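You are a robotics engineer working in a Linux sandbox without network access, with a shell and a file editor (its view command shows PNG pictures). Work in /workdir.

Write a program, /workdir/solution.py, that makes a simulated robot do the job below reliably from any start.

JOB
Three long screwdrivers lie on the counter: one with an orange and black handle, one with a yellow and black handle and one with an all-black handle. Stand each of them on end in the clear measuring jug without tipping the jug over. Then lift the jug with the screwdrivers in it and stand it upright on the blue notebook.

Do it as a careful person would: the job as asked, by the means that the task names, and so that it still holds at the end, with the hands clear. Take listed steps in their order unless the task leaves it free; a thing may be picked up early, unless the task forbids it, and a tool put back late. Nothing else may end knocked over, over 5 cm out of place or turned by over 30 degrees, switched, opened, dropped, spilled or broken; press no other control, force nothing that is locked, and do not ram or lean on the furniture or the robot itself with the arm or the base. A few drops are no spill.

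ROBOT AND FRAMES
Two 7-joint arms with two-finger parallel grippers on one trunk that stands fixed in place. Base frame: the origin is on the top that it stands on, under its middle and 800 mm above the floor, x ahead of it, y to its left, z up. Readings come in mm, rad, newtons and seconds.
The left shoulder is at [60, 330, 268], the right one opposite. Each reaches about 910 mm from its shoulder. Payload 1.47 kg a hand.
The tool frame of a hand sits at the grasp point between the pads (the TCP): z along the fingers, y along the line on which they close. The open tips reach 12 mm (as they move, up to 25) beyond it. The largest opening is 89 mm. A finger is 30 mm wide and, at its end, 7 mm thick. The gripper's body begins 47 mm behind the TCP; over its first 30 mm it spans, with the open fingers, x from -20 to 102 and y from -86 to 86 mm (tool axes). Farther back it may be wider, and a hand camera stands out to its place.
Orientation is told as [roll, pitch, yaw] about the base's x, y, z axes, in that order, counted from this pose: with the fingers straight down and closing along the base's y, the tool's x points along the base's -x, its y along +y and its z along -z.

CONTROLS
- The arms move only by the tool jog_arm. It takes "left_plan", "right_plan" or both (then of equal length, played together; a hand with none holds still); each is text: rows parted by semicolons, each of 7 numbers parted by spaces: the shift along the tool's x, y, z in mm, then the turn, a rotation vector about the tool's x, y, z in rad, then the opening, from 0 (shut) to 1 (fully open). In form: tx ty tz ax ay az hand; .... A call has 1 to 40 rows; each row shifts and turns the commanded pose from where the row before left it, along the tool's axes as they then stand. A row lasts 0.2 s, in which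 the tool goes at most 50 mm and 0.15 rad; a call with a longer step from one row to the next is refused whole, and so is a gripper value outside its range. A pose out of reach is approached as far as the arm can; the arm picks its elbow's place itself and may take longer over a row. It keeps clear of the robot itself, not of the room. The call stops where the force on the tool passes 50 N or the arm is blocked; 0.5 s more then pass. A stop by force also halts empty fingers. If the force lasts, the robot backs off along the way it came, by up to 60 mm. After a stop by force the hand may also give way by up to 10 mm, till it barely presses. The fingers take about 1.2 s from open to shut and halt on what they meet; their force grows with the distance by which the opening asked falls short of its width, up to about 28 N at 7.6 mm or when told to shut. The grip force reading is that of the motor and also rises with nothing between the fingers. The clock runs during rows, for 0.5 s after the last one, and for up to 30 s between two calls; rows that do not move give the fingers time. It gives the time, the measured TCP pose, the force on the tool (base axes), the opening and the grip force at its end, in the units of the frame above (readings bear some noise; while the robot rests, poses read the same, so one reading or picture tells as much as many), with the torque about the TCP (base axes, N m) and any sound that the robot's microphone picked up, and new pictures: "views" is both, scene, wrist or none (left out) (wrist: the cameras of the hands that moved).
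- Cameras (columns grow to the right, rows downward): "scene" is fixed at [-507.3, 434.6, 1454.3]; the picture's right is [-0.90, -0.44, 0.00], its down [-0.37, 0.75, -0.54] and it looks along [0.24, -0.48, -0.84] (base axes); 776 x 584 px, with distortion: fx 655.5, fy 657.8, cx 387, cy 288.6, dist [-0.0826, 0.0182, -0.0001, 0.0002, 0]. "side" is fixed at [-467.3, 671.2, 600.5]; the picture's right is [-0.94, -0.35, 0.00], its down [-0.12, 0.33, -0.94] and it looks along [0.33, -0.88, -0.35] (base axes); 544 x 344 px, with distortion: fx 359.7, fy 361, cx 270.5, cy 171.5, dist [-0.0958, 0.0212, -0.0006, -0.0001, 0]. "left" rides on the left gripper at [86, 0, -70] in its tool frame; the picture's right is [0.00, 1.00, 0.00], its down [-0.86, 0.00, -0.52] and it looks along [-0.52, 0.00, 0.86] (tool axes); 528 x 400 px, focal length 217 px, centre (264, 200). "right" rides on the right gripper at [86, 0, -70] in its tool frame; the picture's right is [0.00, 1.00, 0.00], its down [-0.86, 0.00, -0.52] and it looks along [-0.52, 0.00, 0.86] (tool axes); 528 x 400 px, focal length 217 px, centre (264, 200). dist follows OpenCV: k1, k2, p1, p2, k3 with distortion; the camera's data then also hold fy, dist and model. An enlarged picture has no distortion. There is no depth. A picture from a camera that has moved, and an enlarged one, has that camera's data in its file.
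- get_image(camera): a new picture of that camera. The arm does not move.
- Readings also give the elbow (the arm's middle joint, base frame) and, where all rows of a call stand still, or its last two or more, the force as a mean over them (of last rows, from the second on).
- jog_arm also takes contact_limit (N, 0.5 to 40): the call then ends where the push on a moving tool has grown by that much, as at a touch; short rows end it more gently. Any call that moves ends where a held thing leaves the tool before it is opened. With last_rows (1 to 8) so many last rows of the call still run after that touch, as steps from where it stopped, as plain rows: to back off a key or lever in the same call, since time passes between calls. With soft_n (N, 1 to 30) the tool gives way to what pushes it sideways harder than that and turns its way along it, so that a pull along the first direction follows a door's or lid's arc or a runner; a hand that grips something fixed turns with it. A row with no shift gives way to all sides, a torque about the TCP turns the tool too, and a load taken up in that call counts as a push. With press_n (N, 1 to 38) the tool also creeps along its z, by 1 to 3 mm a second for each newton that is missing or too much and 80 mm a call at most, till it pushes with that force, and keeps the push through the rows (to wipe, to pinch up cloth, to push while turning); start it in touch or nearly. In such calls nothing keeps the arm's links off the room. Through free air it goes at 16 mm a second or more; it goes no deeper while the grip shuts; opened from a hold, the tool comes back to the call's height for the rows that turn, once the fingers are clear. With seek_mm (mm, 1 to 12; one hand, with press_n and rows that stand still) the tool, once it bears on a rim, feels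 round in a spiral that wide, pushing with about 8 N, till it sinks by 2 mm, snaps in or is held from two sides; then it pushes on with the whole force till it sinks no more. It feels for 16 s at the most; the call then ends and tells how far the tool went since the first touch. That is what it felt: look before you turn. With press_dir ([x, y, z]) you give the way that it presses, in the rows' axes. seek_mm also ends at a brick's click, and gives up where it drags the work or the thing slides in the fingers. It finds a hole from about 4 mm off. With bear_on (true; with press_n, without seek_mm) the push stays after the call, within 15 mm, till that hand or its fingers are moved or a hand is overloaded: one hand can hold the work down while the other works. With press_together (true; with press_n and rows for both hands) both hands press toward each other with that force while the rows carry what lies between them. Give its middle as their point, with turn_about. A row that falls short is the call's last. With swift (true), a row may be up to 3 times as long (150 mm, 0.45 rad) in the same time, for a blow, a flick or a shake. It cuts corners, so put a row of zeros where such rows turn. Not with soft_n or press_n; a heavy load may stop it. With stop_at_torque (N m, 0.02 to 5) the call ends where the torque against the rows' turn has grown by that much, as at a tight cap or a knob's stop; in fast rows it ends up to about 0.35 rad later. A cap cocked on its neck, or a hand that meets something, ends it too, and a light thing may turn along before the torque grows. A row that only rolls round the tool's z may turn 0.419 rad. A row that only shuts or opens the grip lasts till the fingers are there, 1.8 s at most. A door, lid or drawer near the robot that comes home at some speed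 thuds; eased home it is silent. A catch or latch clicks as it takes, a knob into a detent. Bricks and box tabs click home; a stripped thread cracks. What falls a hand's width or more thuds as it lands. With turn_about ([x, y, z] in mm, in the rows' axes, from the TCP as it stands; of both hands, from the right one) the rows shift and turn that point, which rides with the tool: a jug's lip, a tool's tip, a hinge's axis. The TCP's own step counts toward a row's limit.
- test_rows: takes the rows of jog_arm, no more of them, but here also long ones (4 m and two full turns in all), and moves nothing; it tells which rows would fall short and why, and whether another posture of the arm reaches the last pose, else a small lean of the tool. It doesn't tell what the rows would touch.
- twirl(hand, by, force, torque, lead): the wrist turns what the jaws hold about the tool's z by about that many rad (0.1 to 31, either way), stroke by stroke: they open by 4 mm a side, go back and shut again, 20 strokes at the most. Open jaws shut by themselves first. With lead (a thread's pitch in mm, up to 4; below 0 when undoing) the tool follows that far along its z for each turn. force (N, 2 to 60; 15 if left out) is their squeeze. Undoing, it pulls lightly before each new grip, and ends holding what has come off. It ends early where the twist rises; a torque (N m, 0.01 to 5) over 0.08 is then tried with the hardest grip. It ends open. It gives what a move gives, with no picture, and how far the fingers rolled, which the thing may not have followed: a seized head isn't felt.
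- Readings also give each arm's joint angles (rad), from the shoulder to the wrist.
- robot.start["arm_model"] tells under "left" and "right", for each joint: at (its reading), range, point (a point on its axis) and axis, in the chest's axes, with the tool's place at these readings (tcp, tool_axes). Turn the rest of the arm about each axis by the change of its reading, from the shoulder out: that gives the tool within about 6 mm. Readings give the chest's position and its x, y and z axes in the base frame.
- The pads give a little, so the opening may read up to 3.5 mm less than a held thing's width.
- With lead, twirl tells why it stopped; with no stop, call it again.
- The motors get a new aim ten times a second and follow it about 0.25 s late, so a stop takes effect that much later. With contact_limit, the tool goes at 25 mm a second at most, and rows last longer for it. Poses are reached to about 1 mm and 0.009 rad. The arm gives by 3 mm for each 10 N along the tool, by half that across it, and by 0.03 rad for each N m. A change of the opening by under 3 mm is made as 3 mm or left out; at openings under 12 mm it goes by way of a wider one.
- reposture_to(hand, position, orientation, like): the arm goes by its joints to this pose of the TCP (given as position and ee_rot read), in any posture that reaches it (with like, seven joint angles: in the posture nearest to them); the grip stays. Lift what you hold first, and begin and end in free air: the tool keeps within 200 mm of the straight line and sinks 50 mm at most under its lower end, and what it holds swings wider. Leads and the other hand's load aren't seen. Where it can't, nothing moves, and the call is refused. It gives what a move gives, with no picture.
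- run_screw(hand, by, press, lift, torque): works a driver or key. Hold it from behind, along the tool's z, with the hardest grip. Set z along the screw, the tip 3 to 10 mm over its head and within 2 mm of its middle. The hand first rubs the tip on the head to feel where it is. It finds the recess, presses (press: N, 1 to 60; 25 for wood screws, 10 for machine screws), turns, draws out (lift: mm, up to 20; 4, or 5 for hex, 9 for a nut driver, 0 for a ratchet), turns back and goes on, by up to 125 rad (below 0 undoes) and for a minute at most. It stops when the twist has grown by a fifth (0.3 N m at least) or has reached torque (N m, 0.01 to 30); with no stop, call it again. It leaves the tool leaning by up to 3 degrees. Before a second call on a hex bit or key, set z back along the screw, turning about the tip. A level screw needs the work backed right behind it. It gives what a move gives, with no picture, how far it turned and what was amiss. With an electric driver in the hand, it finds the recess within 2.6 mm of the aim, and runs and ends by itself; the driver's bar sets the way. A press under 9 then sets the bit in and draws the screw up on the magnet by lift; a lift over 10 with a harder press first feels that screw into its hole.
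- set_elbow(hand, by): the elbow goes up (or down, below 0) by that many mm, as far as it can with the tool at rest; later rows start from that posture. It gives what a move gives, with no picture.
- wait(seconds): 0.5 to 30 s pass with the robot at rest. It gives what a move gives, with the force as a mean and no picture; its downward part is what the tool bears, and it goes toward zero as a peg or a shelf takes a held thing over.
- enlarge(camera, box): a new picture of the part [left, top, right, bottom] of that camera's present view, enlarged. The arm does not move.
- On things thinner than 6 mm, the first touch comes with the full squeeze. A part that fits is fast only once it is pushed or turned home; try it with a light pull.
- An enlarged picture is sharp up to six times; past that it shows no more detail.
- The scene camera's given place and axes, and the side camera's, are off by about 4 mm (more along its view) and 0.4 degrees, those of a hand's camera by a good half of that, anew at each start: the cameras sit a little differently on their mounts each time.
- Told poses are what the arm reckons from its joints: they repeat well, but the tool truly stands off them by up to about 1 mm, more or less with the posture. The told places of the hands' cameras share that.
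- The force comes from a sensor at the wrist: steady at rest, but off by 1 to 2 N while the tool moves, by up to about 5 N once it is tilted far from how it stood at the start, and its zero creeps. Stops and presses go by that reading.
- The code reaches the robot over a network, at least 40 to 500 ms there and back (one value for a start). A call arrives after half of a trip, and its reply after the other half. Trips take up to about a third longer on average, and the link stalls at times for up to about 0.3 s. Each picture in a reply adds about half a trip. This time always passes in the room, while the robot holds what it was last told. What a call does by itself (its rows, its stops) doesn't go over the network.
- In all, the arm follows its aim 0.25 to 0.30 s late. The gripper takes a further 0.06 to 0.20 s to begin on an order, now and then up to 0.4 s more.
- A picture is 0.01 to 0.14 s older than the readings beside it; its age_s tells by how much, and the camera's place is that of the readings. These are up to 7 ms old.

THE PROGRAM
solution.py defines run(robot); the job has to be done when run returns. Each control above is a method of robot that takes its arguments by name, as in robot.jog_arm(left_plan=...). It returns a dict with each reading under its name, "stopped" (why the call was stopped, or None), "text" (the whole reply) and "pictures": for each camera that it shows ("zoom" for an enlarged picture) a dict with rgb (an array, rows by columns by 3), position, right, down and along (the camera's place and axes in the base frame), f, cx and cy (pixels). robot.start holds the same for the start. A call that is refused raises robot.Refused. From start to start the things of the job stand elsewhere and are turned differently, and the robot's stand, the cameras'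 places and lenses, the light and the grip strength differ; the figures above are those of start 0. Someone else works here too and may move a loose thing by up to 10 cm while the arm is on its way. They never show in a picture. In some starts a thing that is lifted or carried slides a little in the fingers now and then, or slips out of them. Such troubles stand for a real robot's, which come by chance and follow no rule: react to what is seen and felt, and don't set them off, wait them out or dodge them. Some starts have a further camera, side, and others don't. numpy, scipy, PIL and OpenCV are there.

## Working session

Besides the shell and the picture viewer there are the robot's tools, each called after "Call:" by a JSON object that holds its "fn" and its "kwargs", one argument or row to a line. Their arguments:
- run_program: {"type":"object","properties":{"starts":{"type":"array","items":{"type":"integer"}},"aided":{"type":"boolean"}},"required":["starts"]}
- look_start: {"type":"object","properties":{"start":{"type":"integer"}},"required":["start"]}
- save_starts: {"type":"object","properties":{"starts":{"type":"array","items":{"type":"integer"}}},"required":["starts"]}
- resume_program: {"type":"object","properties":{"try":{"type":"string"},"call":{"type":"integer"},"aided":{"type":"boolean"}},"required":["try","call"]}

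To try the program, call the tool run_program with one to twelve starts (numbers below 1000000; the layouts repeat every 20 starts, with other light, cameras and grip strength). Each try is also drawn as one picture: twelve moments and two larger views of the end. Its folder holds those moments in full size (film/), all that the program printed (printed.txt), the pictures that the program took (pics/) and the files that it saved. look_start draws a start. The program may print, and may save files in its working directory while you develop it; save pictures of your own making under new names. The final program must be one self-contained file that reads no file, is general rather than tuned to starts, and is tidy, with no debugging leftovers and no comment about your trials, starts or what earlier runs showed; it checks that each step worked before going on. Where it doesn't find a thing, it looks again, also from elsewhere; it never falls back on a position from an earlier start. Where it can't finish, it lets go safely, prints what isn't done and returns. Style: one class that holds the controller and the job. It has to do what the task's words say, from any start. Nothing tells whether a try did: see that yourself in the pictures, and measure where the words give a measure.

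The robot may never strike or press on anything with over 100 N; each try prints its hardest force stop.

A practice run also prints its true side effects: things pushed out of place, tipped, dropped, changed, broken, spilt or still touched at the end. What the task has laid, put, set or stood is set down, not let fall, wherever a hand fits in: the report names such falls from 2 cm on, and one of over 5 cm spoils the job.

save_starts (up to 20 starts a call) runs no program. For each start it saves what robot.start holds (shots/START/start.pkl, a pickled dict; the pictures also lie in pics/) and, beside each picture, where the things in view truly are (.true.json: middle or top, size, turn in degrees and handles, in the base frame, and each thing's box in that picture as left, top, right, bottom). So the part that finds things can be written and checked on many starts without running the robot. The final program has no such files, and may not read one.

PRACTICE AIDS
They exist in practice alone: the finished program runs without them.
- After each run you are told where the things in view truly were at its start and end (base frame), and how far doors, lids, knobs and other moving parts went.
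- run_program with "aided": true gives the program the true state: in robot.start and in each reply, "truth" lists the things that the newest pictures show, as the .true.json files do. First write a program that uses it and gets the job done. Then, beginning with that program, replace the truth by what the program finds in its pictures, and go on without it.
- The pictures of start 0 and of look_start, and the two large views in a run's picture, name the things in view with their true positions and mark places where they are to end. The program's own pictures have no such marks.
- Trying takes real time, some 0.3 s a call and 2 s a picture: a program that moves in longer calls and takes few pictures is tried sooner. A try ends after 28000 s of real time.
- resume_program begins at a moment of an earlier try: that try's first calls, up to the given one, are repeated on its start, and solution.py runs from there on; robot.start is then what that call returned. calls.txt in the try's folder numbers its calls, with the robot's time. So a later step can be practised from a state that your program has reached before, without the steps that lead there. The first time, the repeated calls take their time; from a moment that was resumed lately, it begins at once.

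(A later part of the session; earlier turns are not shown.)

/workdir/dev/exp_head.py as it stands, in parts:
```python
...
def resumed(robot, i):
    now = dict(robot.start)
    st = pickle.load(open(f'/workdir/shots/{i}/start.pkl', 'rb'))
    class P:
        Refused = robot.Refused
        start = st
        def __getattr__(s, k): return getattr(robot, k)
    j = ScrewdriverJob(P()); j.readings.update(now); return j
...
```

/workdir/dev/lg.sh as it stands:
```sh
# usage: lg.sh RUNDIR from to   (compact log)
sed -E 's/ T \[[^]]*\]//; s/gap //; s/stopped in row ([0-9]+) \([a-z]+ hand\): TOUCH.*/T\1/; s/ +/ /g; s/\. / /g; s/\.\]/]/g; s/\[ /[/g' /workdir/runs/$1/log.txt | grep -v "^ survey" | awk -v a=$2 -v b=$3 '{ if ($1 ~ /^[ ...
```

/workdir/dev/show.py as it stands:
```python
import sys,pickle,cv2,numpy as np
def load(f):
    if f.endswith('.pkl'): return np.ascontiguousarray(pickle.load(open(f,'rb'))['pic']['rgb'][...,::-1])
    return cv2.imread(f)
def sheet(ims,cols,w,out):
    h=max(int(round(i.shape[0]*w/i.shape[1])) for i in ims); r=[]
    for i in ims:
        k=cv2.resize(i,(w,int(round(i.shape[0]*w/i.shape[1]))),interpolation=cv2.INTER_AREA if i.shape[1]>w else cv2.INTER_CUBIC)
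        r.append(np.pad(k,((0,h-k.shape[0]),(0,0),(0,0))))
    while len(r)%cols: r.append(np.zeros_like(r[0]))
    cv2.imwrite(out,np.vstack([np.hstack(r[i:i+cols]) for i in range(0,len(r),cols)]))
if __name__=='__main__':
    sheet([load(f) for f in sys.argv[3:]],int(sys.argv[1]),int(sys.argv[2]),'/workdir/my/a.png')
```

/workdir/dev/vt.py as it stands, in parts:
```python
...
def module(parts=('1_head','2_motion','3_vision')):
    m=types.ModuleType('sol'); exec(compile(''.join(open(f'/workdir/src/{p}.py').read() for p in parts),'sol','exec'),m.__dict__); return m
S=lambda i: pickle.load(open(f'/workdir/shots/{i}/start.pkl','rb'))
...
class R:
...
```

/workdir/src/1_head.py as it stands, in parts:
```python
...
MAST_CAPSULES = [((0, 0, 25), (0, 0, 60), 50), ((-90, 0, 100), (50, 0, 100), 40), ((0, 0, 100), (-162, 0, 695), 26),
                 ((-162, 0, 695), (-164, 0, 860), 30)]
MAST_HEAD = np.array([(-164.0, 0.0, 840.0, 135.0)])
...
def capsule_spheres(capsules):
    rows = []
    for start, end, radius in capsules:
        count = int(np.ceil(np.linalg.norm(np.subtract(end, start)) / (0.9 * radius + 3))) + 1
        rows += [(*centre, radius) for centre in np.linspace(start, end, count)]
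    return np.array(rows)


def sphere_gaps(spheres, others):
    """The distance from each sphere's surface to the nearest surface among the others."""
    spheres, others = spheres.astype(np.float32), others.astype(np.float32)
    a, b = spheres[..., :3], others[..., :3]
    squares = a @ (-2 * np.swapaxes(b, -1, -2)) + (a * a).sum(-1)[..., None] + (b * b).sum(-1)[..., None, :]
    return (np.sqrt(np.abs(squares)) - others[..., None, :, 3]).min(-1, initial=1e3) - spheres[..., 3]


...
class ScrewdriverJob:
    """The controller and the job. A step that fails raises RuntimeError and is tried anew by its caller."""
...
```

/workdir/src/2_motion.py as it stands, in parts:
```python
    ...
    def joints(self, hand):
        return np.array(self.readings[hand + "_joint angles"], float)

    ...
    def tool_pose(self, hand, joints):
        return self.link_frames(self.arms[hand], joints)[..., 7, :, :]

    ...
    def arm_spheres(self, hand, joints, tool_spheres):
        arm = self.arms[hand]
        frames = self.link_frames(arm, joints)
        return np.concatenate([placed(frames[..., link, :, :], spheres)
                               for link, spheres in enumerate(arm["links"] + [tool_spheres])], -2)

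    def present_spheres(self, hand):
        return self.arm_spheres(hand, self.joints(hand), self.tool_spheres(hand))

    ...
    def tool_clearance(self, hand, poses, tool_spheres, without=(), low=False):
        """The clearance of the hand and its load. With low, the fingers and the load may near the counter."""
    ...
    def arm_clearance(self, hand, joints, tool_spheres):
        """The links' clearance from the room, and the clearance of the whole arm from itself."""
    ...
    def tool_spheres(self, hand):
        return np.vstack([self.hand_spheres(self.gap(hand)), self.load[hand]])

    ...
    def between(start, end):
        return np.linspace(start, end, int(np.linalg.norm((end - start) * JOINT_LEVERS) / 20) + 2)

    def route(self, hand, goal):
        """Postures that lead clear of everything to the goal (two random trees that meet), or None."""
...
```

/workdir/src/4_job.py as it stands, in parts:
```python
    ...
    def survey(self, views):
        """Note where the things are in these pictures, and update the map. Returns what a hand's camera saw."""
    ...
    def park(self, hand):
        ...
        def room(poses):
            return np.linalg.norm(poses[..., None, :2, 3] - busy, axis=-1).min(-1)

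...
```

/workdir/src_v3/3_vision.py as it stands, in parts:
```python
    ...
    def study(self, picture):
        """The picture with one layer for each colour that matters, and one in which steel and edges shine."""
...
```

Call:
{"fn": "run_program", "kwargs": {
  "starts": [23,27,36,21,24,26],
  "aided": true
}}

```text
start 23: the program ran to its end; ended at 404 s after 176 calls; force stops 0; side effects: none; picture: runs/013_start23/film.png
truly, at the start (base frame, mm): cross screwdriver middle [320.0, 220.0, 15.0], turned 180.0 degrees; measuring jug middle [520.0, 405.0, 73.0], turned -90.0 degrees; flat screwdriver middle [295.0, 305.0, 15.0], turned -9.0 degrees; nut driver middle [60.0, 491.0, 15.0], turned 149.0 degrees; notebook middle [621.0, 714.0, 7.0], turned -74.0 degrees; 60 watt test bulb middle [480.0, 100.0, 96.0], turned -180.0 degrees; shut inverter's cover screw middle [439.0, -190.0, 146.0], turned -90.0 degrees; test lamp middle [480.0, 100.0, 34.0], turned -180.0 degrees; counter test board fuse middle [610.0, 162.0, 70.0], turned -90.0 degrees; test lamp's white plug middle [211.0, 39.0, 19.0], turned -35.0 degrees; test lamp cord middle [190.0, 97.0, 24.0]; shut inverter's mains plug middle [210.0, -71.0, 19.0], turned 173.0 degrees; left counter socket switch middle [671.0, 85.0, 58.0], turned to -11.0 degrees (shut -11.0, open 11.0); right counter socket switch middle [671.0, 8.0, 58.0], turned to -11.0 degrees (shut -11.0, open 11.0); shut inverter power switch middle [171.0, -230.0, 109.0], turned to -11.0 degrees (shut -11.0, open 11.0)
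truly, at the end (base frame, mm): cross screwdriver middle [643.0, 679.0, 116.0], turned 114.0 degrees; measuring jug middle [635.0, 698.0, 86.0], turned -52.0 degrees; flat screwdriver middle [600.0, 743.0, 119.0], turned -35.0 degrees; nut driver middle [640.0, 719.0, 120.0], turned -141.0 degrees; notebook middle [621.0, 714.0, 7.0], turned -74.0 degrees; shut inverter's cover screw middle [439.0, -450.0, 146.0], turned -90.0 degrees; black wing nut middle [370.0, -692.0, 229.0], turned -90.0 degrees; shut inverter's cover middle [324.0, -320.0, 88.0], turned -90.0 degrees; red wing nut middle [270.0, -692.0, 229.0], turned -90.0 degrees; shut inverter charge rate switch middle [171.0, -410.0, 109.0], turned to -11.0 degrees (shut -11.0, open 11.0); shut inverter fuse cap middle [478.0, -420.0, 83.0], turned -90.0 degrees; shut inverter middle [340.0, -320.0, 76.0], turned -90.0 degrees; orange vent cap of cell 1 middle [362.0, -775.0, 212.0], turned -90.0 degrees; orange vent cap of cell 4 middle [278.0, -775.0, 212.0], turned -90.0 degrees; pen middle [660.0, 430.0, 5.0], turned -10.0 degrees; shut inverter power switch middle [171.0, -230.0, 109.0], turned to -11.0 degrees (shut -11.0, open 11.0)
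truly, parts that move: left counter socket switch turns from -11 (shut) to 11 (open) degrees: -11 at the start, -11 to -11 on the way, -11 at the end; right counter socket switch turns from -11 (shut) to 11 (open) degrees: -11 at the start, -11 to -11 on the way, -11 at the end; shut inverter power switch turns from -11 (shut) to 11 (open) degrees: -11 at the start, -11 to -11 on the way, -11 at the end; shut inverter charge rate switch turns from -11 (shut) to 11 (open) degrees: -11 at the start, -11 to -11 on the way, -11 at the end
Setback: the black screwdriver has to be taken anew.
Setback: the jug has moved.
Done.
calls 176 clock 396.3 real 536

start 27: the program ran to its end; ended at 421 s after 190 calls; force stops 0; side effects: none; picture: runs/013_start27/film.png
truly, at the start (base frame, mm): cross screwdriver middle [261.0, 53.0, 15.0], turned -170.0 degrees; measuring jug middle [520.0, 305.0, 73.0], turned -90.0 degrees; flat screwdriver middle [163.0, 227.0, 15.0], turned -11.0 degrees; nut driver middle [90.0, 506.0, 15.0], turned -65.0 degrees; notebook middle [615.0, 582.0, 7.0], turned -74.0 degrees; 60 watt test bulb middle [480.0, 0.0, 96.0], turned 180.0 degrees; test lamp cord middle [335.0, -22.0, 6.0]; test lamp's white plug middle [211.0, -61.0, 19.0], turned -161.0 degrees; shut inverter's cover screw middle [209.0, -290.0, 146.0], turned -90.0 degrees; shut inverter's cover screw middle [439.0, -290.0, 146.0], turned -90.0 degrees
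truly, at the end (base frame, mm): cross screwdriver middle [592.0, 598.0, 118.0], turned -32.0 degrees; measuring jug middle [600.0, 577.0, 86.0], turned -178.0 degrees; flat screwdriver middle [633.0, 604.0, 121.0], turned -169.0 degrees; nut driver middle [650.0, 571.0, 129.0], turned 161.0 degrees; notebook middle [615.0, 582.0, 7.0], turned -74.0 degrees; shut inverter's cover screw middle [439.0, -550.0, 146.0], turned -90.0 degrees; shut inverter's cover middle [324.0, -420.0, 88.0], turned -90.0 degrees; black wing nut middle [370.0, -792.0, 229.0], turned -90.0 degrees; shut inverter middle [340.0, -420.0, 76.0], turned -90.0 degrees; shut inverter's cover screw middle [209.0, -290.0, 146.0], turned -90.0 degrees; shut inverter fuse cap middle [478.0, -520.0, 83.0], turned -90.0 degrees; orange vent cap of cell 4 middle [278.0, -875.0, 212.0], turned -90.0 degrees; orange vent cap of cell 1 middle [362.0, -875.0, 212.0], turned -90.0 degrees; shut inverter's cover screw middle [439.0, -290.0, 146.0], turned -90.0 degrees; shut inverter's red lug middle [203.0, -640.0, 5.0], turned 180.0 degrees; shut inverter's black lug middle [203.0, -695.0, 5.0], turned 180.0 degrees
truly, parts that move: shut inverter power switch turns from -11 (shut) to 11 (open) degrees: -11 at the start, -11 to -11 on the way, -11 at the end
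Setback: the yellow screwdriver has to be taken anew.
Setback: stopped (left hand): the held thing left the tool; the commanded pose is now the measured one.
Setback: the yellow screwdriver has slipped out.
Done.
calls 190 clock 414.3 real 589

start 36: the program ran to its end; ended at 265 s after 138 calls; force stops 0; side effects: none; picture: runs/013_start36/film.png
truly, at the start (base frame, mm): cross screwdriver middle [287.0, -225.0, 16.0], turned 18.0 degrees; measuring jug middle [447.0, 46.0, 73.0], turned 173.0 degrees; flat screwdriver middle [229.0, -106.0, 15.0], turned 5.0 degrees; nut driver middle [359.0, 298.0, 15.0], turned 44.0 degrees; notebook middle [618.0, 250.0, 7.0], turned 121.0 degrees; 60 watt test bulb middle [480.0, -300.0, 96.0], turned 180.0 degrees; counter test board fuse middle [610.0, -238.0, 70.0], turned -90.0 degrees; test lamp middle [480.0, -300.0, 34.0], turned 180.0 degrees
truly, at the end (base frame, mm): cross screwdriver middle [600.0, 283.0, 117.0], turned -61.0 degrees; measuring jug middle [601.0, 251.0, 86.0], turned 170.0 degrees; flat screwdriver middle [634.0, 222.0, 123.0], turned 123.0 degrees; nut driver middle [650.0, 266.0, 131.0], turned -154.0 degrees; notebook middle [618.0, 250.0, 7.0], turned 121.0 degrees; pen middle [660.0, 30.0, 5.0], turned -10.0 degrees
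Setback: stopped (left hand): the arm was blocked (upper arm on something outside); the commanded pose is now the measured one.
Setback: stopped (left hand): the arm was blocked (upper arm on something outside); the commanded pose is now the measured one.
Done.
calls 138 clock 260.4 real 357

start 21: the program ran to its end; ended at 247 s after 134 calls; force stops 0; side effects: none; picture: runs/013_start21/film.png
truly, at the start (base frame, mm): cross screwdriver middle [-303.0, -198.0, 15.0], turned 85.0 degrees; measuring jug middle [-465.0, -363.0, 73.0], turned 119.0 degrees; flat screwdriver middle [-189.0, -416.0, 15.0], turned -167.0 degrees; nut driver middle [-332.0, -656.0, 15.0], turned 104.0 degrees; notebook middle [-579.0, -634.0, 7.0], turned -75.0 degrees
truly, at the end (base frame, mm): cross screwdriver middle [-566.0, -640.0, 104.0], turned 102.0 degrees; measuring jug middle [-560.0, -634.0, 86.0], turned -1.0 degrees; flat screwdriver middle [-600.0, -617.0, 122.0], turned -76.0 degrees; nut driver middle [-609.0, -660.0, 130.0], turned 15.0 degrees; notebook middle [-579.0, -634.0, 7.0], turned -75.0 degrees; pen middle [-660.0, -430.0, 5.0], turned 170.0 degrees; open inverter's cover screw middle [-673.0, -303.0, 10.0], turned 0.0 degrees; open inverter's cover screw middle [-647.0, -281.0, 10.0], turned 40.0 degrees
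Done.
calls 134 clock 242.8 real 342

start 24: the program ran to its end; ended at 264 s after 144 calls; force stops 0; side effects: none; picture: runs/013_start24/film.png
truly, at the start (base frame, mm): cross screwdriver middle [310.0, 159.0, 15.0], turned 140.0 degrees; measuring jug middle [520.0, 405.0, 73.0], turned -90.0 degrees; flat screwdriver middle [382.0, 363.0, 15.0], turned -86.0 degrees; nut driver middle [178.0, 557.0, 15.0], turned 42.0 degrees; notebook middle [419.0, 664.0, 7.0], turned 165.0 degrees; 60 watt test bulb middle [480.0, 100.0, 96.0], turned -180.0 degrees; shut inverter's cover screw middle [439.0, -190.0, 146.0], turned -90.0 degrees; test lamp cord middle [351.0, 73.0, 5.0]; test lamp middle [480.0, 100.0, 34.0], turned -180.0 degrees; counter test board fuse middle [610.0, 162.0, 70.0], turned -90.0 degrees; test lamp's white plug middle [211.0, 39.0, 19.0], turned -42.0 degrees; shut inverter's mains plug middle [211.0, -71.0, 19.0], turned 173.0 degrees; shut inverter's cover middle [324.0, -320.0, 88.0], turned -90.0 degrees; right counter socket switch middle [671.0, 8.0, 58.0], turned to -11.0 degrees (shut -11.0, open 11.0); left counter socket switch middle [671.0, 85.0, 58.0], turned to -11.0 degrees (shut -11.0, open 11.0)
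truly, at the end (base frame, mm): cross screwdriver middle [406.0, 652.0, 103.0], turned 4.0 degrees; measuring jug middle [415.0, 641.0, 86.0], turned -88.0 degrees; flat screwdriver middle [432.0, 679.0, 122.0], turned -127.0 degrees; nut driver middle [404.0, 678.0, 120.0], turned -102.0 degrees; notebook middle [419.0, 664.0, 7.0], turned 165.0 degrees
truly, parts that move: right counter socket switch turns from -11 (shut) to 11 (open) degrees: -11 at the start, -11 to -11 on the way, -11 at the end; left counter socket switch turns from -11 (shut) to 11 (open) degrees: -11 at the start, -11 to -11 on the way, -11 at the end
Done.
calls 144 clock 263.4 real 371

start 26: the program ran to its end; ended at 523 s after 222 calls; force stops 0; side effects: none; picture: runs/013_start26/film.png
truly, at the start (base frame, mm): 
truly, at the end (base frame, mm): 
truly, parts that move: right counter socket switch turns from -11 (shut) to 11 (open) degrees: -11 at the start, -11 to -11 on the way, -11 at the end; left counter socket switch turns from -11 (shut) to 11 (open) degrees: -11 at the start, -11 to -11 on the way, -11 at the end
Setback: the orange screwdriver has slipped out.
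Setback: the orange screwdriver has to be taken anew.
Done.
calls 222 clock 519.2 real 608
```

```bash
cd /workdir && grep -n "SETBACK\|TASK" runs/013_start36/log.txt | cut -c1-100; bash dev/lg.sh 013_start36 0 22 150; grep -c REFUSED runs/013*/log.txt
```

```text
1:TASK survey  0
3:TASK handle_driver orange 0
7:SETBACK RuntimeError('stopped (left hand): the arm was blocked (upper arm on something outside); t
8:TASK handle_driver orange 2
12:SETBACK RuntimeError('stopped (left hand): the arm was blocked (upper arm on something outside); 
13:TASK handle_driver yellow 4
55:TASK handle_driver black 39
97:TASK handle_driver orange 75
135:TASK handle_jug  106
TASK survey 0
TASK handle_driver orange 0
 plan park 21 [1.3, 1.4, 1.6]
1 rep l park/stride [237 256 245] 88.8 F [0.1, -0.4, 0.0] dq 0.01 
2 rep l park/stride [290 142 309] 88.8 F [0.4, 0.1, -0.1] dq 0.61 STOP stopped (left hand): the arm was blocked (upper arm on something outside); the 
SETBACK RuntimeError('stopped (left hand): the arm was blocked (upper arm on something outside); the commanded pose is now the measured one')
TASK handle_driver orange 2
 plan park 21 [1.1, 1.3, 1.4]
3 rep l park/stride [70 101 296] 88.8 F [0.3, 0.1, -0.3] dq 0.00 
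4 rep l park/stride [91 139 318] 88.8 F [0.1, 0.0, -0.1] dq 0.61 STOP stopped (left hand): the arm was blocked (upper arm on something outside); the c
SETBACK RuntimeError('stopped (left hand): the arm was blocked (upper arm on something outside); the commanded pose is now the measured one')
TASK handle_driver yellow 4
 plan park 40 [0.9, 0.9, 1.1]
5 rep r park/stride [119 -138 370] 88.8 F [0.8, 0.5, 0.4] dq 0.03 
6 rep r park/stride [-61 -405 382] 88.8 F [-0.2, 0.2, -0.1] dq 0.01 
7 rep r park/stride [-217 -445 398] 88.8 F [-0.3, 0.0, 0.0] dq 0.01 
 plan look_at 40 [0.5, 0.8, 0.8]
8 rep l look_at/stride [411 -7 311] 88.8 F [0.0, 0.0, -0.1] dq 0.07 
 jug 11 inspect_jug 0.81 [2 7] [jug [2 -3] yaw 2 z 0/0 tilt 0]
 jug 12 jug_in_scene 0.64 [-0 4] [jug [2 -7] yaw 2 z 0/0 tilt 0]
 in jug []
 plan look_at 40 [0.3, 0.6, 0.7]
13 rep l look_at/stride [122 -100 257] 88.8 F [0.0, 0.2, 0.0] dq 0.00 
 plan pick_up 40 [1.3, 1.6, 1.7]
16 rep l pick_up/stride [151 -110 121] 88.8 F [-0.2, 0.2, -0.2] dq 0.04 
17 jog l pick_up/set_opening [152 -110 122] 61.9 F [0.1, 0.1, -0.1] rows 1 lim None 
 lying 18 fine_aim 0.88 [yellow grip [2 -1 -0] tip [2 0 -0] ] change [-2 -2 0]
19 jog l pick_up/glide [152 -112 86] 61.9 F [0.4, -0.1, 0.0] rows 3 lim None 
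20 jog l pick_up/glide [152 -112 36] 61.9 F [0.3, 0.1, -0.1] rows 13 lim 5 
21 jog l pick_up/set_opening [152 -112 36] 33.6 F [0.1, 0.2, 0.2] rows 1 lim None 
22 jog l pick_up/glide [152 -111 122] 33.6 F [0.1, 0.1, -1.0] rows 8 lim None 
 held 23 0.82 flip +1 slant 72 tip change 5 along -2
 plan bring_over_jug 39 [1.8, 1.9, 2.1]
runs/013_start21/log.txt:0
runs/013_start23/log.txt:2
runs/013_start24/log.txt:5
runs/013_start26/log.txt:0
runs/013_start27/log.txt:0
runs/013_start36/log.txt:2
```

View /workdir/runs/013_start36/film.png

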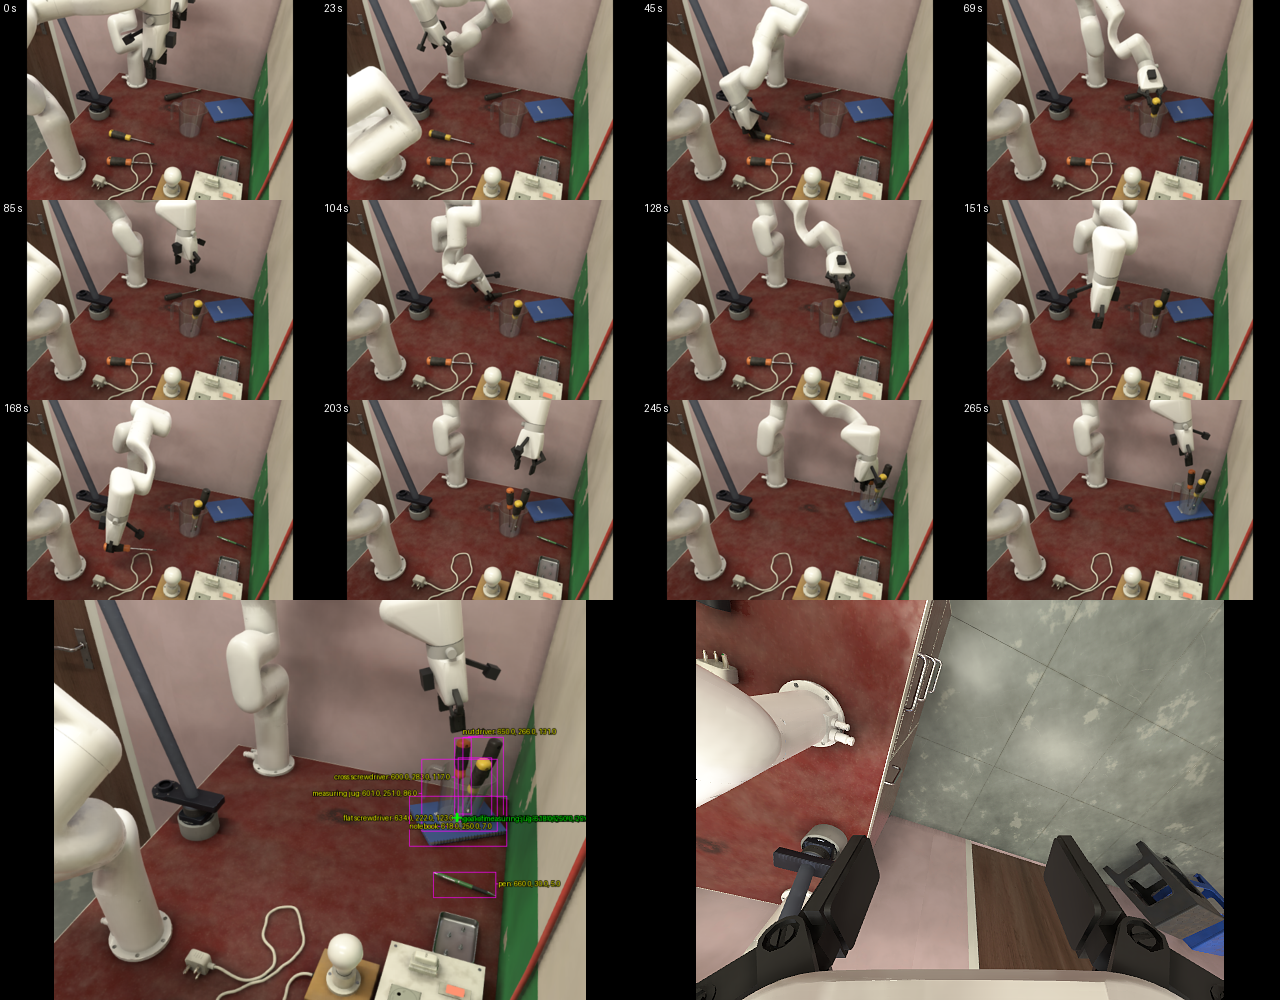

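```bash
cd /workdir && grep survey runs/013_start36/log.txt | head -3 | cut -c1-400; grep -h "survey" runs/013_start26/log.txt | awk '{print $(NF-1), $NF}' | uniq -c; cat > /tmp/e.py <<'EOF'
def run(robot):
    j = resumed(robot, 16); h = 'left'
    print(j.readings['text'][:200].replace('\n', ' | ')); q = j.joints(h); print(q, j.readings['left_elbow'])
    sp = j.present_spheres(h); f = j.arms[h]['first']
    for k in range(2, 7):
        s = sp[f[k]:f[k+1]]; i = (s[:, 1] + s[:, 3]).argmax(); print(k, 'max y', (s[i, 1] + s[i, 3]).round(), s[i].round(), 'mast', sphere_gaps(s, np.vstack([capsule_spheres(MAST_CAPSULES), MAST_HEAD])).min().round())
EOF
cat src/1_head.py src/2_motion.py src/3_vision.py src/4_job.py dev/exp_head.py /tmp/e.py > solution.py
```

```text
TASK survey  0
   survey 0 ['black', 'jug', 'notebook', 'orange'] [orange grip [ 5.  7. -0.] tip [7. 3. 2.] ] [black grip [ 3.  4. -0.] tip [ 3.  4. -0.] ] [yellow grip [ 4. -7. -0.] tip [ 3. -2. -0.] ] [jug [4. 4.] yaw 1 z 0/0 tilt 0] nb [9. 3.] [735, 485]
   survey 10 ['black', 'jug', 'orange', 'yellow'] [orange grip [ 3. -2. -0.] tip [ 4. -4.  2.] ] [black grip [ 2. -4. -0.] tip [-5.  3. -0.] ] [yellow grip [ 4. -2. -0.] tip [ 4. -4. -0.] ] [jug [4. 4.] yaw 1 z 0/0 tilt 0] nb [9. 3.] [735, 485]
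      1 survey 0
      3 [735, 475]
      4 [735, 485]
      7 [745, 485]
```

Call:
{"fn": "resume_program", "kwargs": {
  "try": "013_start36",
  "call": 2
}}

```text
start 36: the program ran to its end; ended at 15 s after 0 calls; force stops 0; side effects: none; picture: runs/014_start36/film.png
truly, at the start (base frame, mm): cross screwdriver middle [287.0, -225.0, 16.0], turned 18.0 degrees; measuring jug middle [447.0, 46.0, 73.0], turned 173.0 degrees; flat screwdriver middle [229.0, -106.0, 15.0], turned 5.0 degrees; nut driver middle [359.0, 298.0, 15.0], turned 44.0 degrees; notebook middle [618.0, 250.0, 7.0], turned 121.0 degrees; 60 watt test bulb middle [480.0, -300.0, 96.0], turned 180.0 degrees; counter test board fuse middle [610.0, -238.0, 70.0], turned -90.0 degrees; test lamp middle [480.0, -300.0, 34.0], turned 180.0 degrees
truly, at the end (base frame, mm): cross screwdriver middle [287.0, -225.0, 16.0], turned 18.0 degrees; measuring jug middle [447.0, 46.0, 73.0], turned 173.0 degrees; flat screwdriver middle [229.0, -106.0, 15.0], turned 5.0 degrees; nut driver middle [359.0, 298.0, 15.0], turned 44.0 degrees; notebook middle [618.0, 250.0, 7.0], turned 121.0 degrees; 60 watt test bulb middle [480.0, -300.0, 96.0], turned 180.0 degrees; counter test board fuse middle [610.0, -238.0, 70.0], turned -90.0 degrees; test lamp middle [480.0, -300.0, 34.0], turned 180.0 degrees
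clock: 15.0 | left_position: [290.1, 142.8, 308.6] | left_ee_rot: [-0.524, -0.801, 1.438] | left_wrist_force: [0.4, 0.1, -0.1] | left_torque: [0.01, 0.0, 0.04] | left_finger_gap: 88.8 | left_grip_force: 0.0 | left_
[-0.82  0.65  2.38  2.36 -0.98  2.09 -0.21] [187.1, 413.2, 523.9]
2 max y 462.0 [139. 414. 419.  48.] mast 242.0
3 max y 475.0 [170. 428. 483.  47.] mast 412.0
4 max y 457.0 [218. 410. 510.  47.] mast 286.0
5 max y 224.0 [182. 184. 546.  40.] mast 237.0
6 max y 109.0 [141.  65. 506.  44.] mast 164.0
```

```bash
cd /workdir && cat > /tmp/r.py <<'EOF'
import sys; sys.path.insert(0,'/workdir/dev')
from vt import *
m=module(('1_head','2_motion','3_vision','4_job'))
st=S(36); j=m.ScrewdriverJob(R(st)); p=st['pictures']
j.survey([j.study(p[c]) for c in ('left','right','scene')]); print(j.walls,j.extent)
def travel(h,goal):
    c=j.route(h,goal); q=j.joints(h); print(q)
    for k in c:
        Q=j.between(q,k); sp=j.arm_spheres(h,Q,j.tool_spheres(h)); f=j.arms[h]['first']
        print(k,[int((sp[:,f[l]:f[l+1],1]+sp[:,f[l]:f[l+1],3]).max()) for l in range(2,7)]); q=k
    return True
j.travel=travel; j.park('left')
EOF
sleep 1; echo
```

```text
(no output)
```

Call:
{"fn": "save_starts", "kwargs": {
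  "starts": [36]
}}

```text
shots/36: start.pkl, pics/000_scene.true.json, pics/000_right.true.json, pics/000_left.true.json, pics/000_side.true.json
```

```bash
cd /workdir && python /tmp/r.py; python - <<'EOF'
import sys; sys.path.insert(0,'/workdir/dev')
from vt import *
st=S(36); p=st['pictures']
sheet([cv2.resize(p[c]['rgb'][...,::-1],None,fx=2,fy=2) for c in ('side','scene')],2,800,'/workdir/my/a.png')
for c in ('side','scene'): print(c,p[c]['position'],p[c]['along'])
EOF
```

```text
[(array([1., 0., 0.]), np.float64(735.0)), (array([0., 1., 0.]), np.float64(485.0))] [[-100. -860.]
 [ 740.  400.]]
[ 0.61 -0.41 -0.08  1.75 -0.03  1.8  -2.62]
side [  56.6 -874.6  430.2] [ 0.31  0.91 -0.29]
scene [ 590.1 -739.3  794.9] [-0.27  0.75 -0.61]Traceback (most recent call last):
  File "/tmp/r.py", line 12, in <module>
    j.travel=travel; j.park('left')
                     ~~~~~~^^^^^^^^
  File "sol", line 1024, in park
  File "sol", line 519, in travel_to_best
  File "/tmp/r.py", line 8, in travel
    for k in c:
             ^
TypeError: 'NoneType' object is not iterable
```

View /workdir/my/a.png

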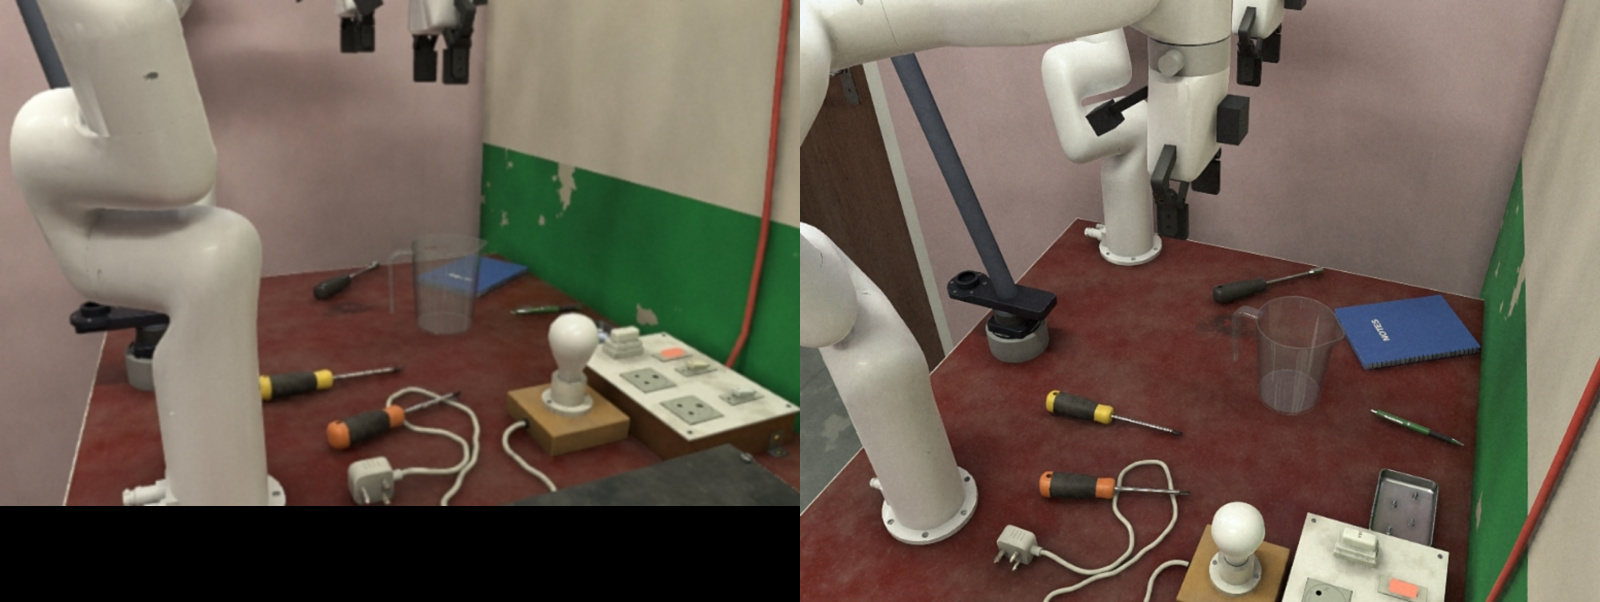

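```bash
cd /workdir && cat > /tmp/t.py <<'EOF'
import sys; sys.path.insert(0,'/workdir/dev')
from vt import *
from scipy.optimize import least_squares
m=module(('1_head','2_motion','3_vision','4_job'))
p=S(36)['pictures']; P=m.ScrewdriverJob.project
r=least_squares(lambda x: np.r_[P(p['side'],x)-[329.1,98.6],P(p['scene'],x)-[700.3,155.2]],[740,500,200]); print(r.x,r.fun)
r=least_squares(lambda x: P(p['side'],np.r_[740,x])-[329.1,98.6],[500,200]); print(r.x)
EOF
python /tmp/t.py; sed -i 's/    for k in c:/    if c is None: print("none"); return False\n    for k in c:/' /tmp/r.py; python /tmp/r.py
```

```text
[752.02 493.87 247.  ] [-0.29 -0.31  0.09  0.19]
[467.94 249.36]
[(array([1., 0., 0.]), np.float64(735.0)), (array([0., 1., 0.]), np.float64(485.0))] [[-100. -860.]
 [ 740.  400.]]
[ 0.61 -0.41 -0.08  1.75 -0.03  1.8  -2.62]
none
[ 0.61 -0.41 -0.08  1.75 -0.03  1.8  -2.62]
[-0.3   0.16  1.09  2.21 -0.31  2.14 -0.81] [420, 426, 478, 336, 260]
[-0.35  1.12  2.78  2.46 -1.51  2.69  0.18] [437, 448, 415, 305, 242]
[ 0.44  0.66  2.84  2.38 -0.77  2.37 -0.45] [437, 448, 415, 320, 366]
[ 0.86  0.7   2.63  2.05 -0.33  1.72  0.4 ] [349, 318, 331, 320, 377]
```

```bash
cd /workdir && cat >> /tmp/r.py <<'EOF'
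a=np.array([-0.3,0.16,1.09,2.21,-0.31,2.14,-0.81]); b=np.array([-0.35,1.12,2.78,2.46,-1.51,2.69,0.18]); s=np.array([-0.82,0.65,2.38,2.36,-0.98,2.09,-0.21])
print(j.arms['left']['limits'].T)
for t in np.linspace(0,1,7):
    q=a+t*(b-a); print(round(t,2),q,j.tool_pose('left',q)[:3,3].round(),np.abs(q-s).max().round(2))
print(j.tool_pose('left',s)[:3,3])
for t in (1,1.1,1.2,1.3,1.5):
    q=a+t*(s-a); sp=j.arm_spheres('left',q,j.tool_spheres('left')); print(t,q,j.tool_pose('left',q)[:3,3].round(),(sp[:,1]+sp[:,3]).max().round())
EOF
python /tmp/r.py | tail -16; grep -h " rep " runs/013*/log.txt runs/010*/log.txt | sed -E 's/.*dq ([0-9.]+).*/\1/' | sort -n | tail -22 | tr '\n' ' '; grep -h " rep " runs/013*/log.txt runs/010*/log.txt | wc -l
```

```text
[ 0.86  0.7   2.63  2.05 -0.33  1.72  0.4 ] [349, 318, 331, 320, 377]
[[-2.95 -1.92 -2.95  0.6  -2.95 -1.56 -2.95]
 [ 2.95  1.96  2.95  3.06  2.95  3.01  2.95]]
0.0 [-0.3   0.16  1.09  2.21 -0.31  2.14 -0.81] [237. 257. 246.] 1.29
0.17 [-0.31  0.32  1.37  2.25 -0.51  2.23 -0.65] [245. 245. 251.] 1.01
0.33 [-0.32  0.48  1.65  2.29 -0.71  2.32 -0.48] [259. 215. 264.] 0.73
0.5 [-0.32  0.64  1.94  2.33 -0.91  2.42 -0.32] [269. 174. 291.] 0.5
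0.67 [-0.33  0.8   2.22  2.38 -1.11  2.51 -0.15] [271. 138. 338.] 0.49
0.83 [-0.34  0.96  2.5   2.42 -1.31  2.6   0.01] [269. 128. 404.] 0.51
1.0 [-0.35  1.12  2.78  2.46 -1.51  2.69  0.18] [272. 156. 476.] 0.6
[291.55 144.06 308.78]
1 [-0.82  0.65  2.38  2.36 -0.98  2.09 -0.21] [292. 144. 309.] 474.0
1.1 [-0.87  0.7   2.51  2.38 -1.05  2.08 -0.15] [292. 133. 338.] 488.0
1.2 [-0.92  0.75  2.64  2.39 -1.11  2.08 -0.09] [291. 126. 371.] 502.0
1.3 [-0.98  0.8   2.77  2.4  -1.18  2.07 -0.03] [286. 123. 408.] 516.0
1.5 [-1.08  0.9   3.02  2.43 -1.31  2.06  0.09] [264. 133. 491.] 547.0
0.12 0.13 0.13 0.14 0.14 0.15 0.15 0.15 0.16 0.18 0.19 0.19 0.28 0.44 0.52 0.52 0.53 0.55 0.61 0.61 0.96 1.02 453
```

```bash
cd /workdir && grep -B1 -A1 -E " rep .*dq (0\.(2[5-9]|[3-9])|[1-9])" runs/013*/log.txt runs/010*/log.txt | sed -E 's/ F \[[^]]*\] T \[[^]]*\]//; s/runs\///; s/\/log.txt//; s/ +/ /g' | cut -c1-120; grep -h REFUSED runs/013*/log.txt | cut -c 60-200
```

```text
013_start26-70 rep l park/stride [-123. -137. 351.] gap 60.1 dq 0.04 
013_start26:71 rep l park/stride [ 35. -90. 673.] gap 60.1 dq 1.02 
013_start26:72 rep l park/stride [144. 127. 797.] gap 60.1 dq 0.52 
013_start26:73 rep l park/stride [ 81. 221. 579.] gap 60.1 dq 0.55 
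013_start26-74 rep l park/stride [-13. 287. 486.] gap 60.1 dq 0.01 
--
013_start26- plan look_at 26 [0.9, 1.0, 1.0]
013_start26:96 rep l look_at/stride [-42. 181. 679.] gap 88.9 dq 0.96 
013_start26-97 rep l look_at/stride [146. -82. 395.] gap 88.9 dq 0.04 
--
013_start26-130 rep l park/stride [263. 349. 614.] gap 61.9 dq 0.02 
013_start26:131 rep l park/stride [118. 202. 604.] gap 61.9 dq 0.52 
013_start26-132 rep l park/stride [-41. 153. 410.] gap 61.9 dq 0.05 
--
013_start27- plan bring_over_jug 40 [1.9, 1.9, 2.0]
013_start27:80 rep l bring_over_jug/stride [297. 518. 146.] gap 0.0 dq 0.44 STOP stopped (left hand): the held thing lef
013_start27-SETBACK RuntimeError('stopped (left hand): the held thing left the tool; the commanded pose is now the measu
--
013_start36-1 rep l park/stride [237. 256. 245.] gap 88.8 dq 0.01 
013_start36:2 rep l park/stride [290. 142. 309.] gap 88.8 dq 0.61 STOP stopped (left hand): the arm was blocked (upper a
013_start36-SETBACK RuntimeError('stopped (left hand): the arm was blocked (upper arm on something outside); the command
--
013_start36-3 rep l park/stride [ 70. 101. 296.] gap 88.8 dq 0.00 
013_start36:4 rep l park/stride [ 91. 139. 318.] gap 88.8 dq 0.61 STOP stopped (left hand): the arm was blocked (upper a
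013_start36-SETBACK RuntimeError('stopped (left hand): the arm was blocked (upper arm on something outside); the command
--
010_start0- plan pick_up 40 [1.5, 1.7, 1.8]
010_start0:11 rep r handle_driver/pick_up [-339. -361. 180.] gap 88.8 dq 0.28 
010_start0-12 rep r handle_driver/pick_up [-324. -325. 134.] gap 88.8 dq 0.01 
--
010_start3-51 rep l handle_driver/stand_in_jug [652. 358. 587.] gap 34.0 dq 0.00 
010_start3:52 rep l handle_driver/stand_in_jug [646. 574. 607.] gap 34.0 dq 0.53 
010_start3-53 rep l handle_driver/stand_in_jug [650. 246. 776.] gap 34.0 dq 0.05 
d [1.24, 0.08, -1.41, 2.66, -1.02, -0.5, 1.47] [0.98, -0.31, -1.2, 2.5, 0.11, -0.02, 1.2]
d [1.24, 0.08, -1.41, 2.66, -1.02, -0.5, 1.47] [1.07, -0.18, -1.27, 2.55, -0.27, -0.18, 1.29]
d [0.39, -0.79, -1.14, 2.7, 2.3, -1.04, -2.5] [0.43, -0.6, -0.82, 2.54, 1.1, -0.18, -2.05]
d [0.37, -0.64, -0.91, 2.61, 1.59, -0.48, -2.23] [0.42, -0.5, -0.67, 2.47, 0.62, 0.2, -1.87]
d [0.37, -0.64, -0.91, 2.61, 1.59, -0.48, -2.23] [0.4, -0.55, -0.76, 2.53, 1.0, -0.07, -2.01]
d [0.41, -0.61, -0.85, 2.56, 1.32, -0.28, -2.15] [0.46, -0.41, -0.51, 2.38, -0.01, 0.64, -1.64]
d [0.41, -0.61, -0.85, 2.56, 1.32, -0.28, -2.15] [0.44, -0.48, -0.63, 2.44, 0.44, 0.33, -1.82]
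d [0.75, -0.04, 0.26, 2.62, 2.45, -0.78, -0.82] [0.31, -0.4, 0.3, 2.38, 2.4, 0.01, 0.08]
d [0.28, -0.4, 0.33, 2.38, 2.4, 0.02, 0.09] [-0.09, -0.46, 0.31, 2.24, 1.26, 0.91, 1.77]
```

```bash
cd /workdir && cat > /tmp/e.py <<'EOF'
class X(ScrewdriverJob):
    rec = []
    def call(s, control, **k):
        q0 = s.joints('left') if control == 'reposture_to' else None
        try: r = super().call(control, **k)
        except s.robot.Refused:
            s.rec.append((q0, np.array(k['like']), None, None)); raise
        if q0 is not None: s.rec.append((q0, np.array(k['like']), s.joints('left'), r['stopped']))
        pickle.dump(s.rec, open('rec.pkl', 'wb')); return r
def run(robot):
    j = X(robot); p = robot.start['pictures']; j.survey([j.study(p[c]) for c in ('left', 'right', 'scene')])
    h = 'left'; rng = np.random.default_rng(1); sp = j.tool_spheres(h)
    while len(j.rec) < 330:
        q = np.clip(j.joints(h) + rng.normal(0, 1, 7) * [.7, .6, .9, .5, 1.1, .9, 1], *j.arms[h]['limits'].T)
        if abs(q[1]) > 1.4 or q[3] < 1.0: continue
        P = j.tool_pose(h, q); room, own = j.arm_clearance(h, q[None], sp)
        if P[2, 3] < 150 or min(room[0] - 60, own[0], j.tool_clearance(h, P[None], sp)[0] - 80) < 0: continue
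        try: j.travel(h, q)
        except RuntimeError as e: print(e)
EOF
cat src/1_head.py src/2_motion.py src/3_vision.py src/4_job.py dev/exp_head.py /tmp/e.py > solution.py; head -3 runs/013_start21/calls.txt
```

```text
1 3.2 s reposture_to
2 5.9 s reposture_to
3 8.4 s reposture_to
```

Call:
{"fn": "run_program", "kwargs": {
  "starts": [21],
  "aided": true
}}

```text
start 21: the program ran to its end; ended at 602 s after 330 calls; force stops 4, the hardest at 69 N; side effects: bench battery nut neg was pushed out of place; picture: runs/016_start21/film.png
truly, at the start (base frame, mm): cross screwdriver middle [-303.0, -198.0, 15.0], turned 85.0 degrees; measuring jug middle [-465.0, -363.0, 73.0], turned 119.0 degrees; flat screwdriver middle [-189.0, -416.0, 15.0], turned -167.0 degrees; nut driver middle [-332.0, -656.0, 15.0], turned 104.0 degrees; notebook middle [-579.0, -634.0, 7.0], turned -75.0 degrees
truly, at the end (base frame, mm): cross screwdriver middle [-303.0, -198.0, 15.0], turned 85.0 degrees; measuring jug middle [-465.0, -363.0, 73.0], turned 119.0 degrees; flat screwdriver middle [-189.0, -416.0, 15.0], turned -167.0 degrees; nut driver middle [-332.0, -656.0, 15.0], turned 104.0 degrees; notebook middle [-579.0, -634.0, 7.0], turned -75.0 degrees
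truly, parts that move: right counter socket switch turns from -11 (shut) to 11 (open) degrees: -11 at the start, -11 to -11 on the way, -11 at the end; left counter socket switch turns from -11 (shut) to 11 (open) degrees: -11 at the start, -11 to -11 on the way, -11 at the end
stopped (left hand): the force on the tool passed its limit at 69 N (the readings are from after the stop); the commanded pose is now the measured one
stopped (left hand): the force on the tool passed its limit at 53 N (the readings are from after the stop); the commanded pose is now the measured one
stopped (left hand): the arm was blocked (hand on something outside); the commanded pose is now the measured one
stopped (left hand): the arm was blocked (hand on something outside); the commanded pose is now the measured one
stopped (left hand): the force on the tool passed its limit at 50 N (the readings are from after the stop); the commanded pose is now the measured one
stopped (left hand): the force on the tool passed its limit at 50 N (the readings are from after the stop); the commanded pose is now the measured one
```

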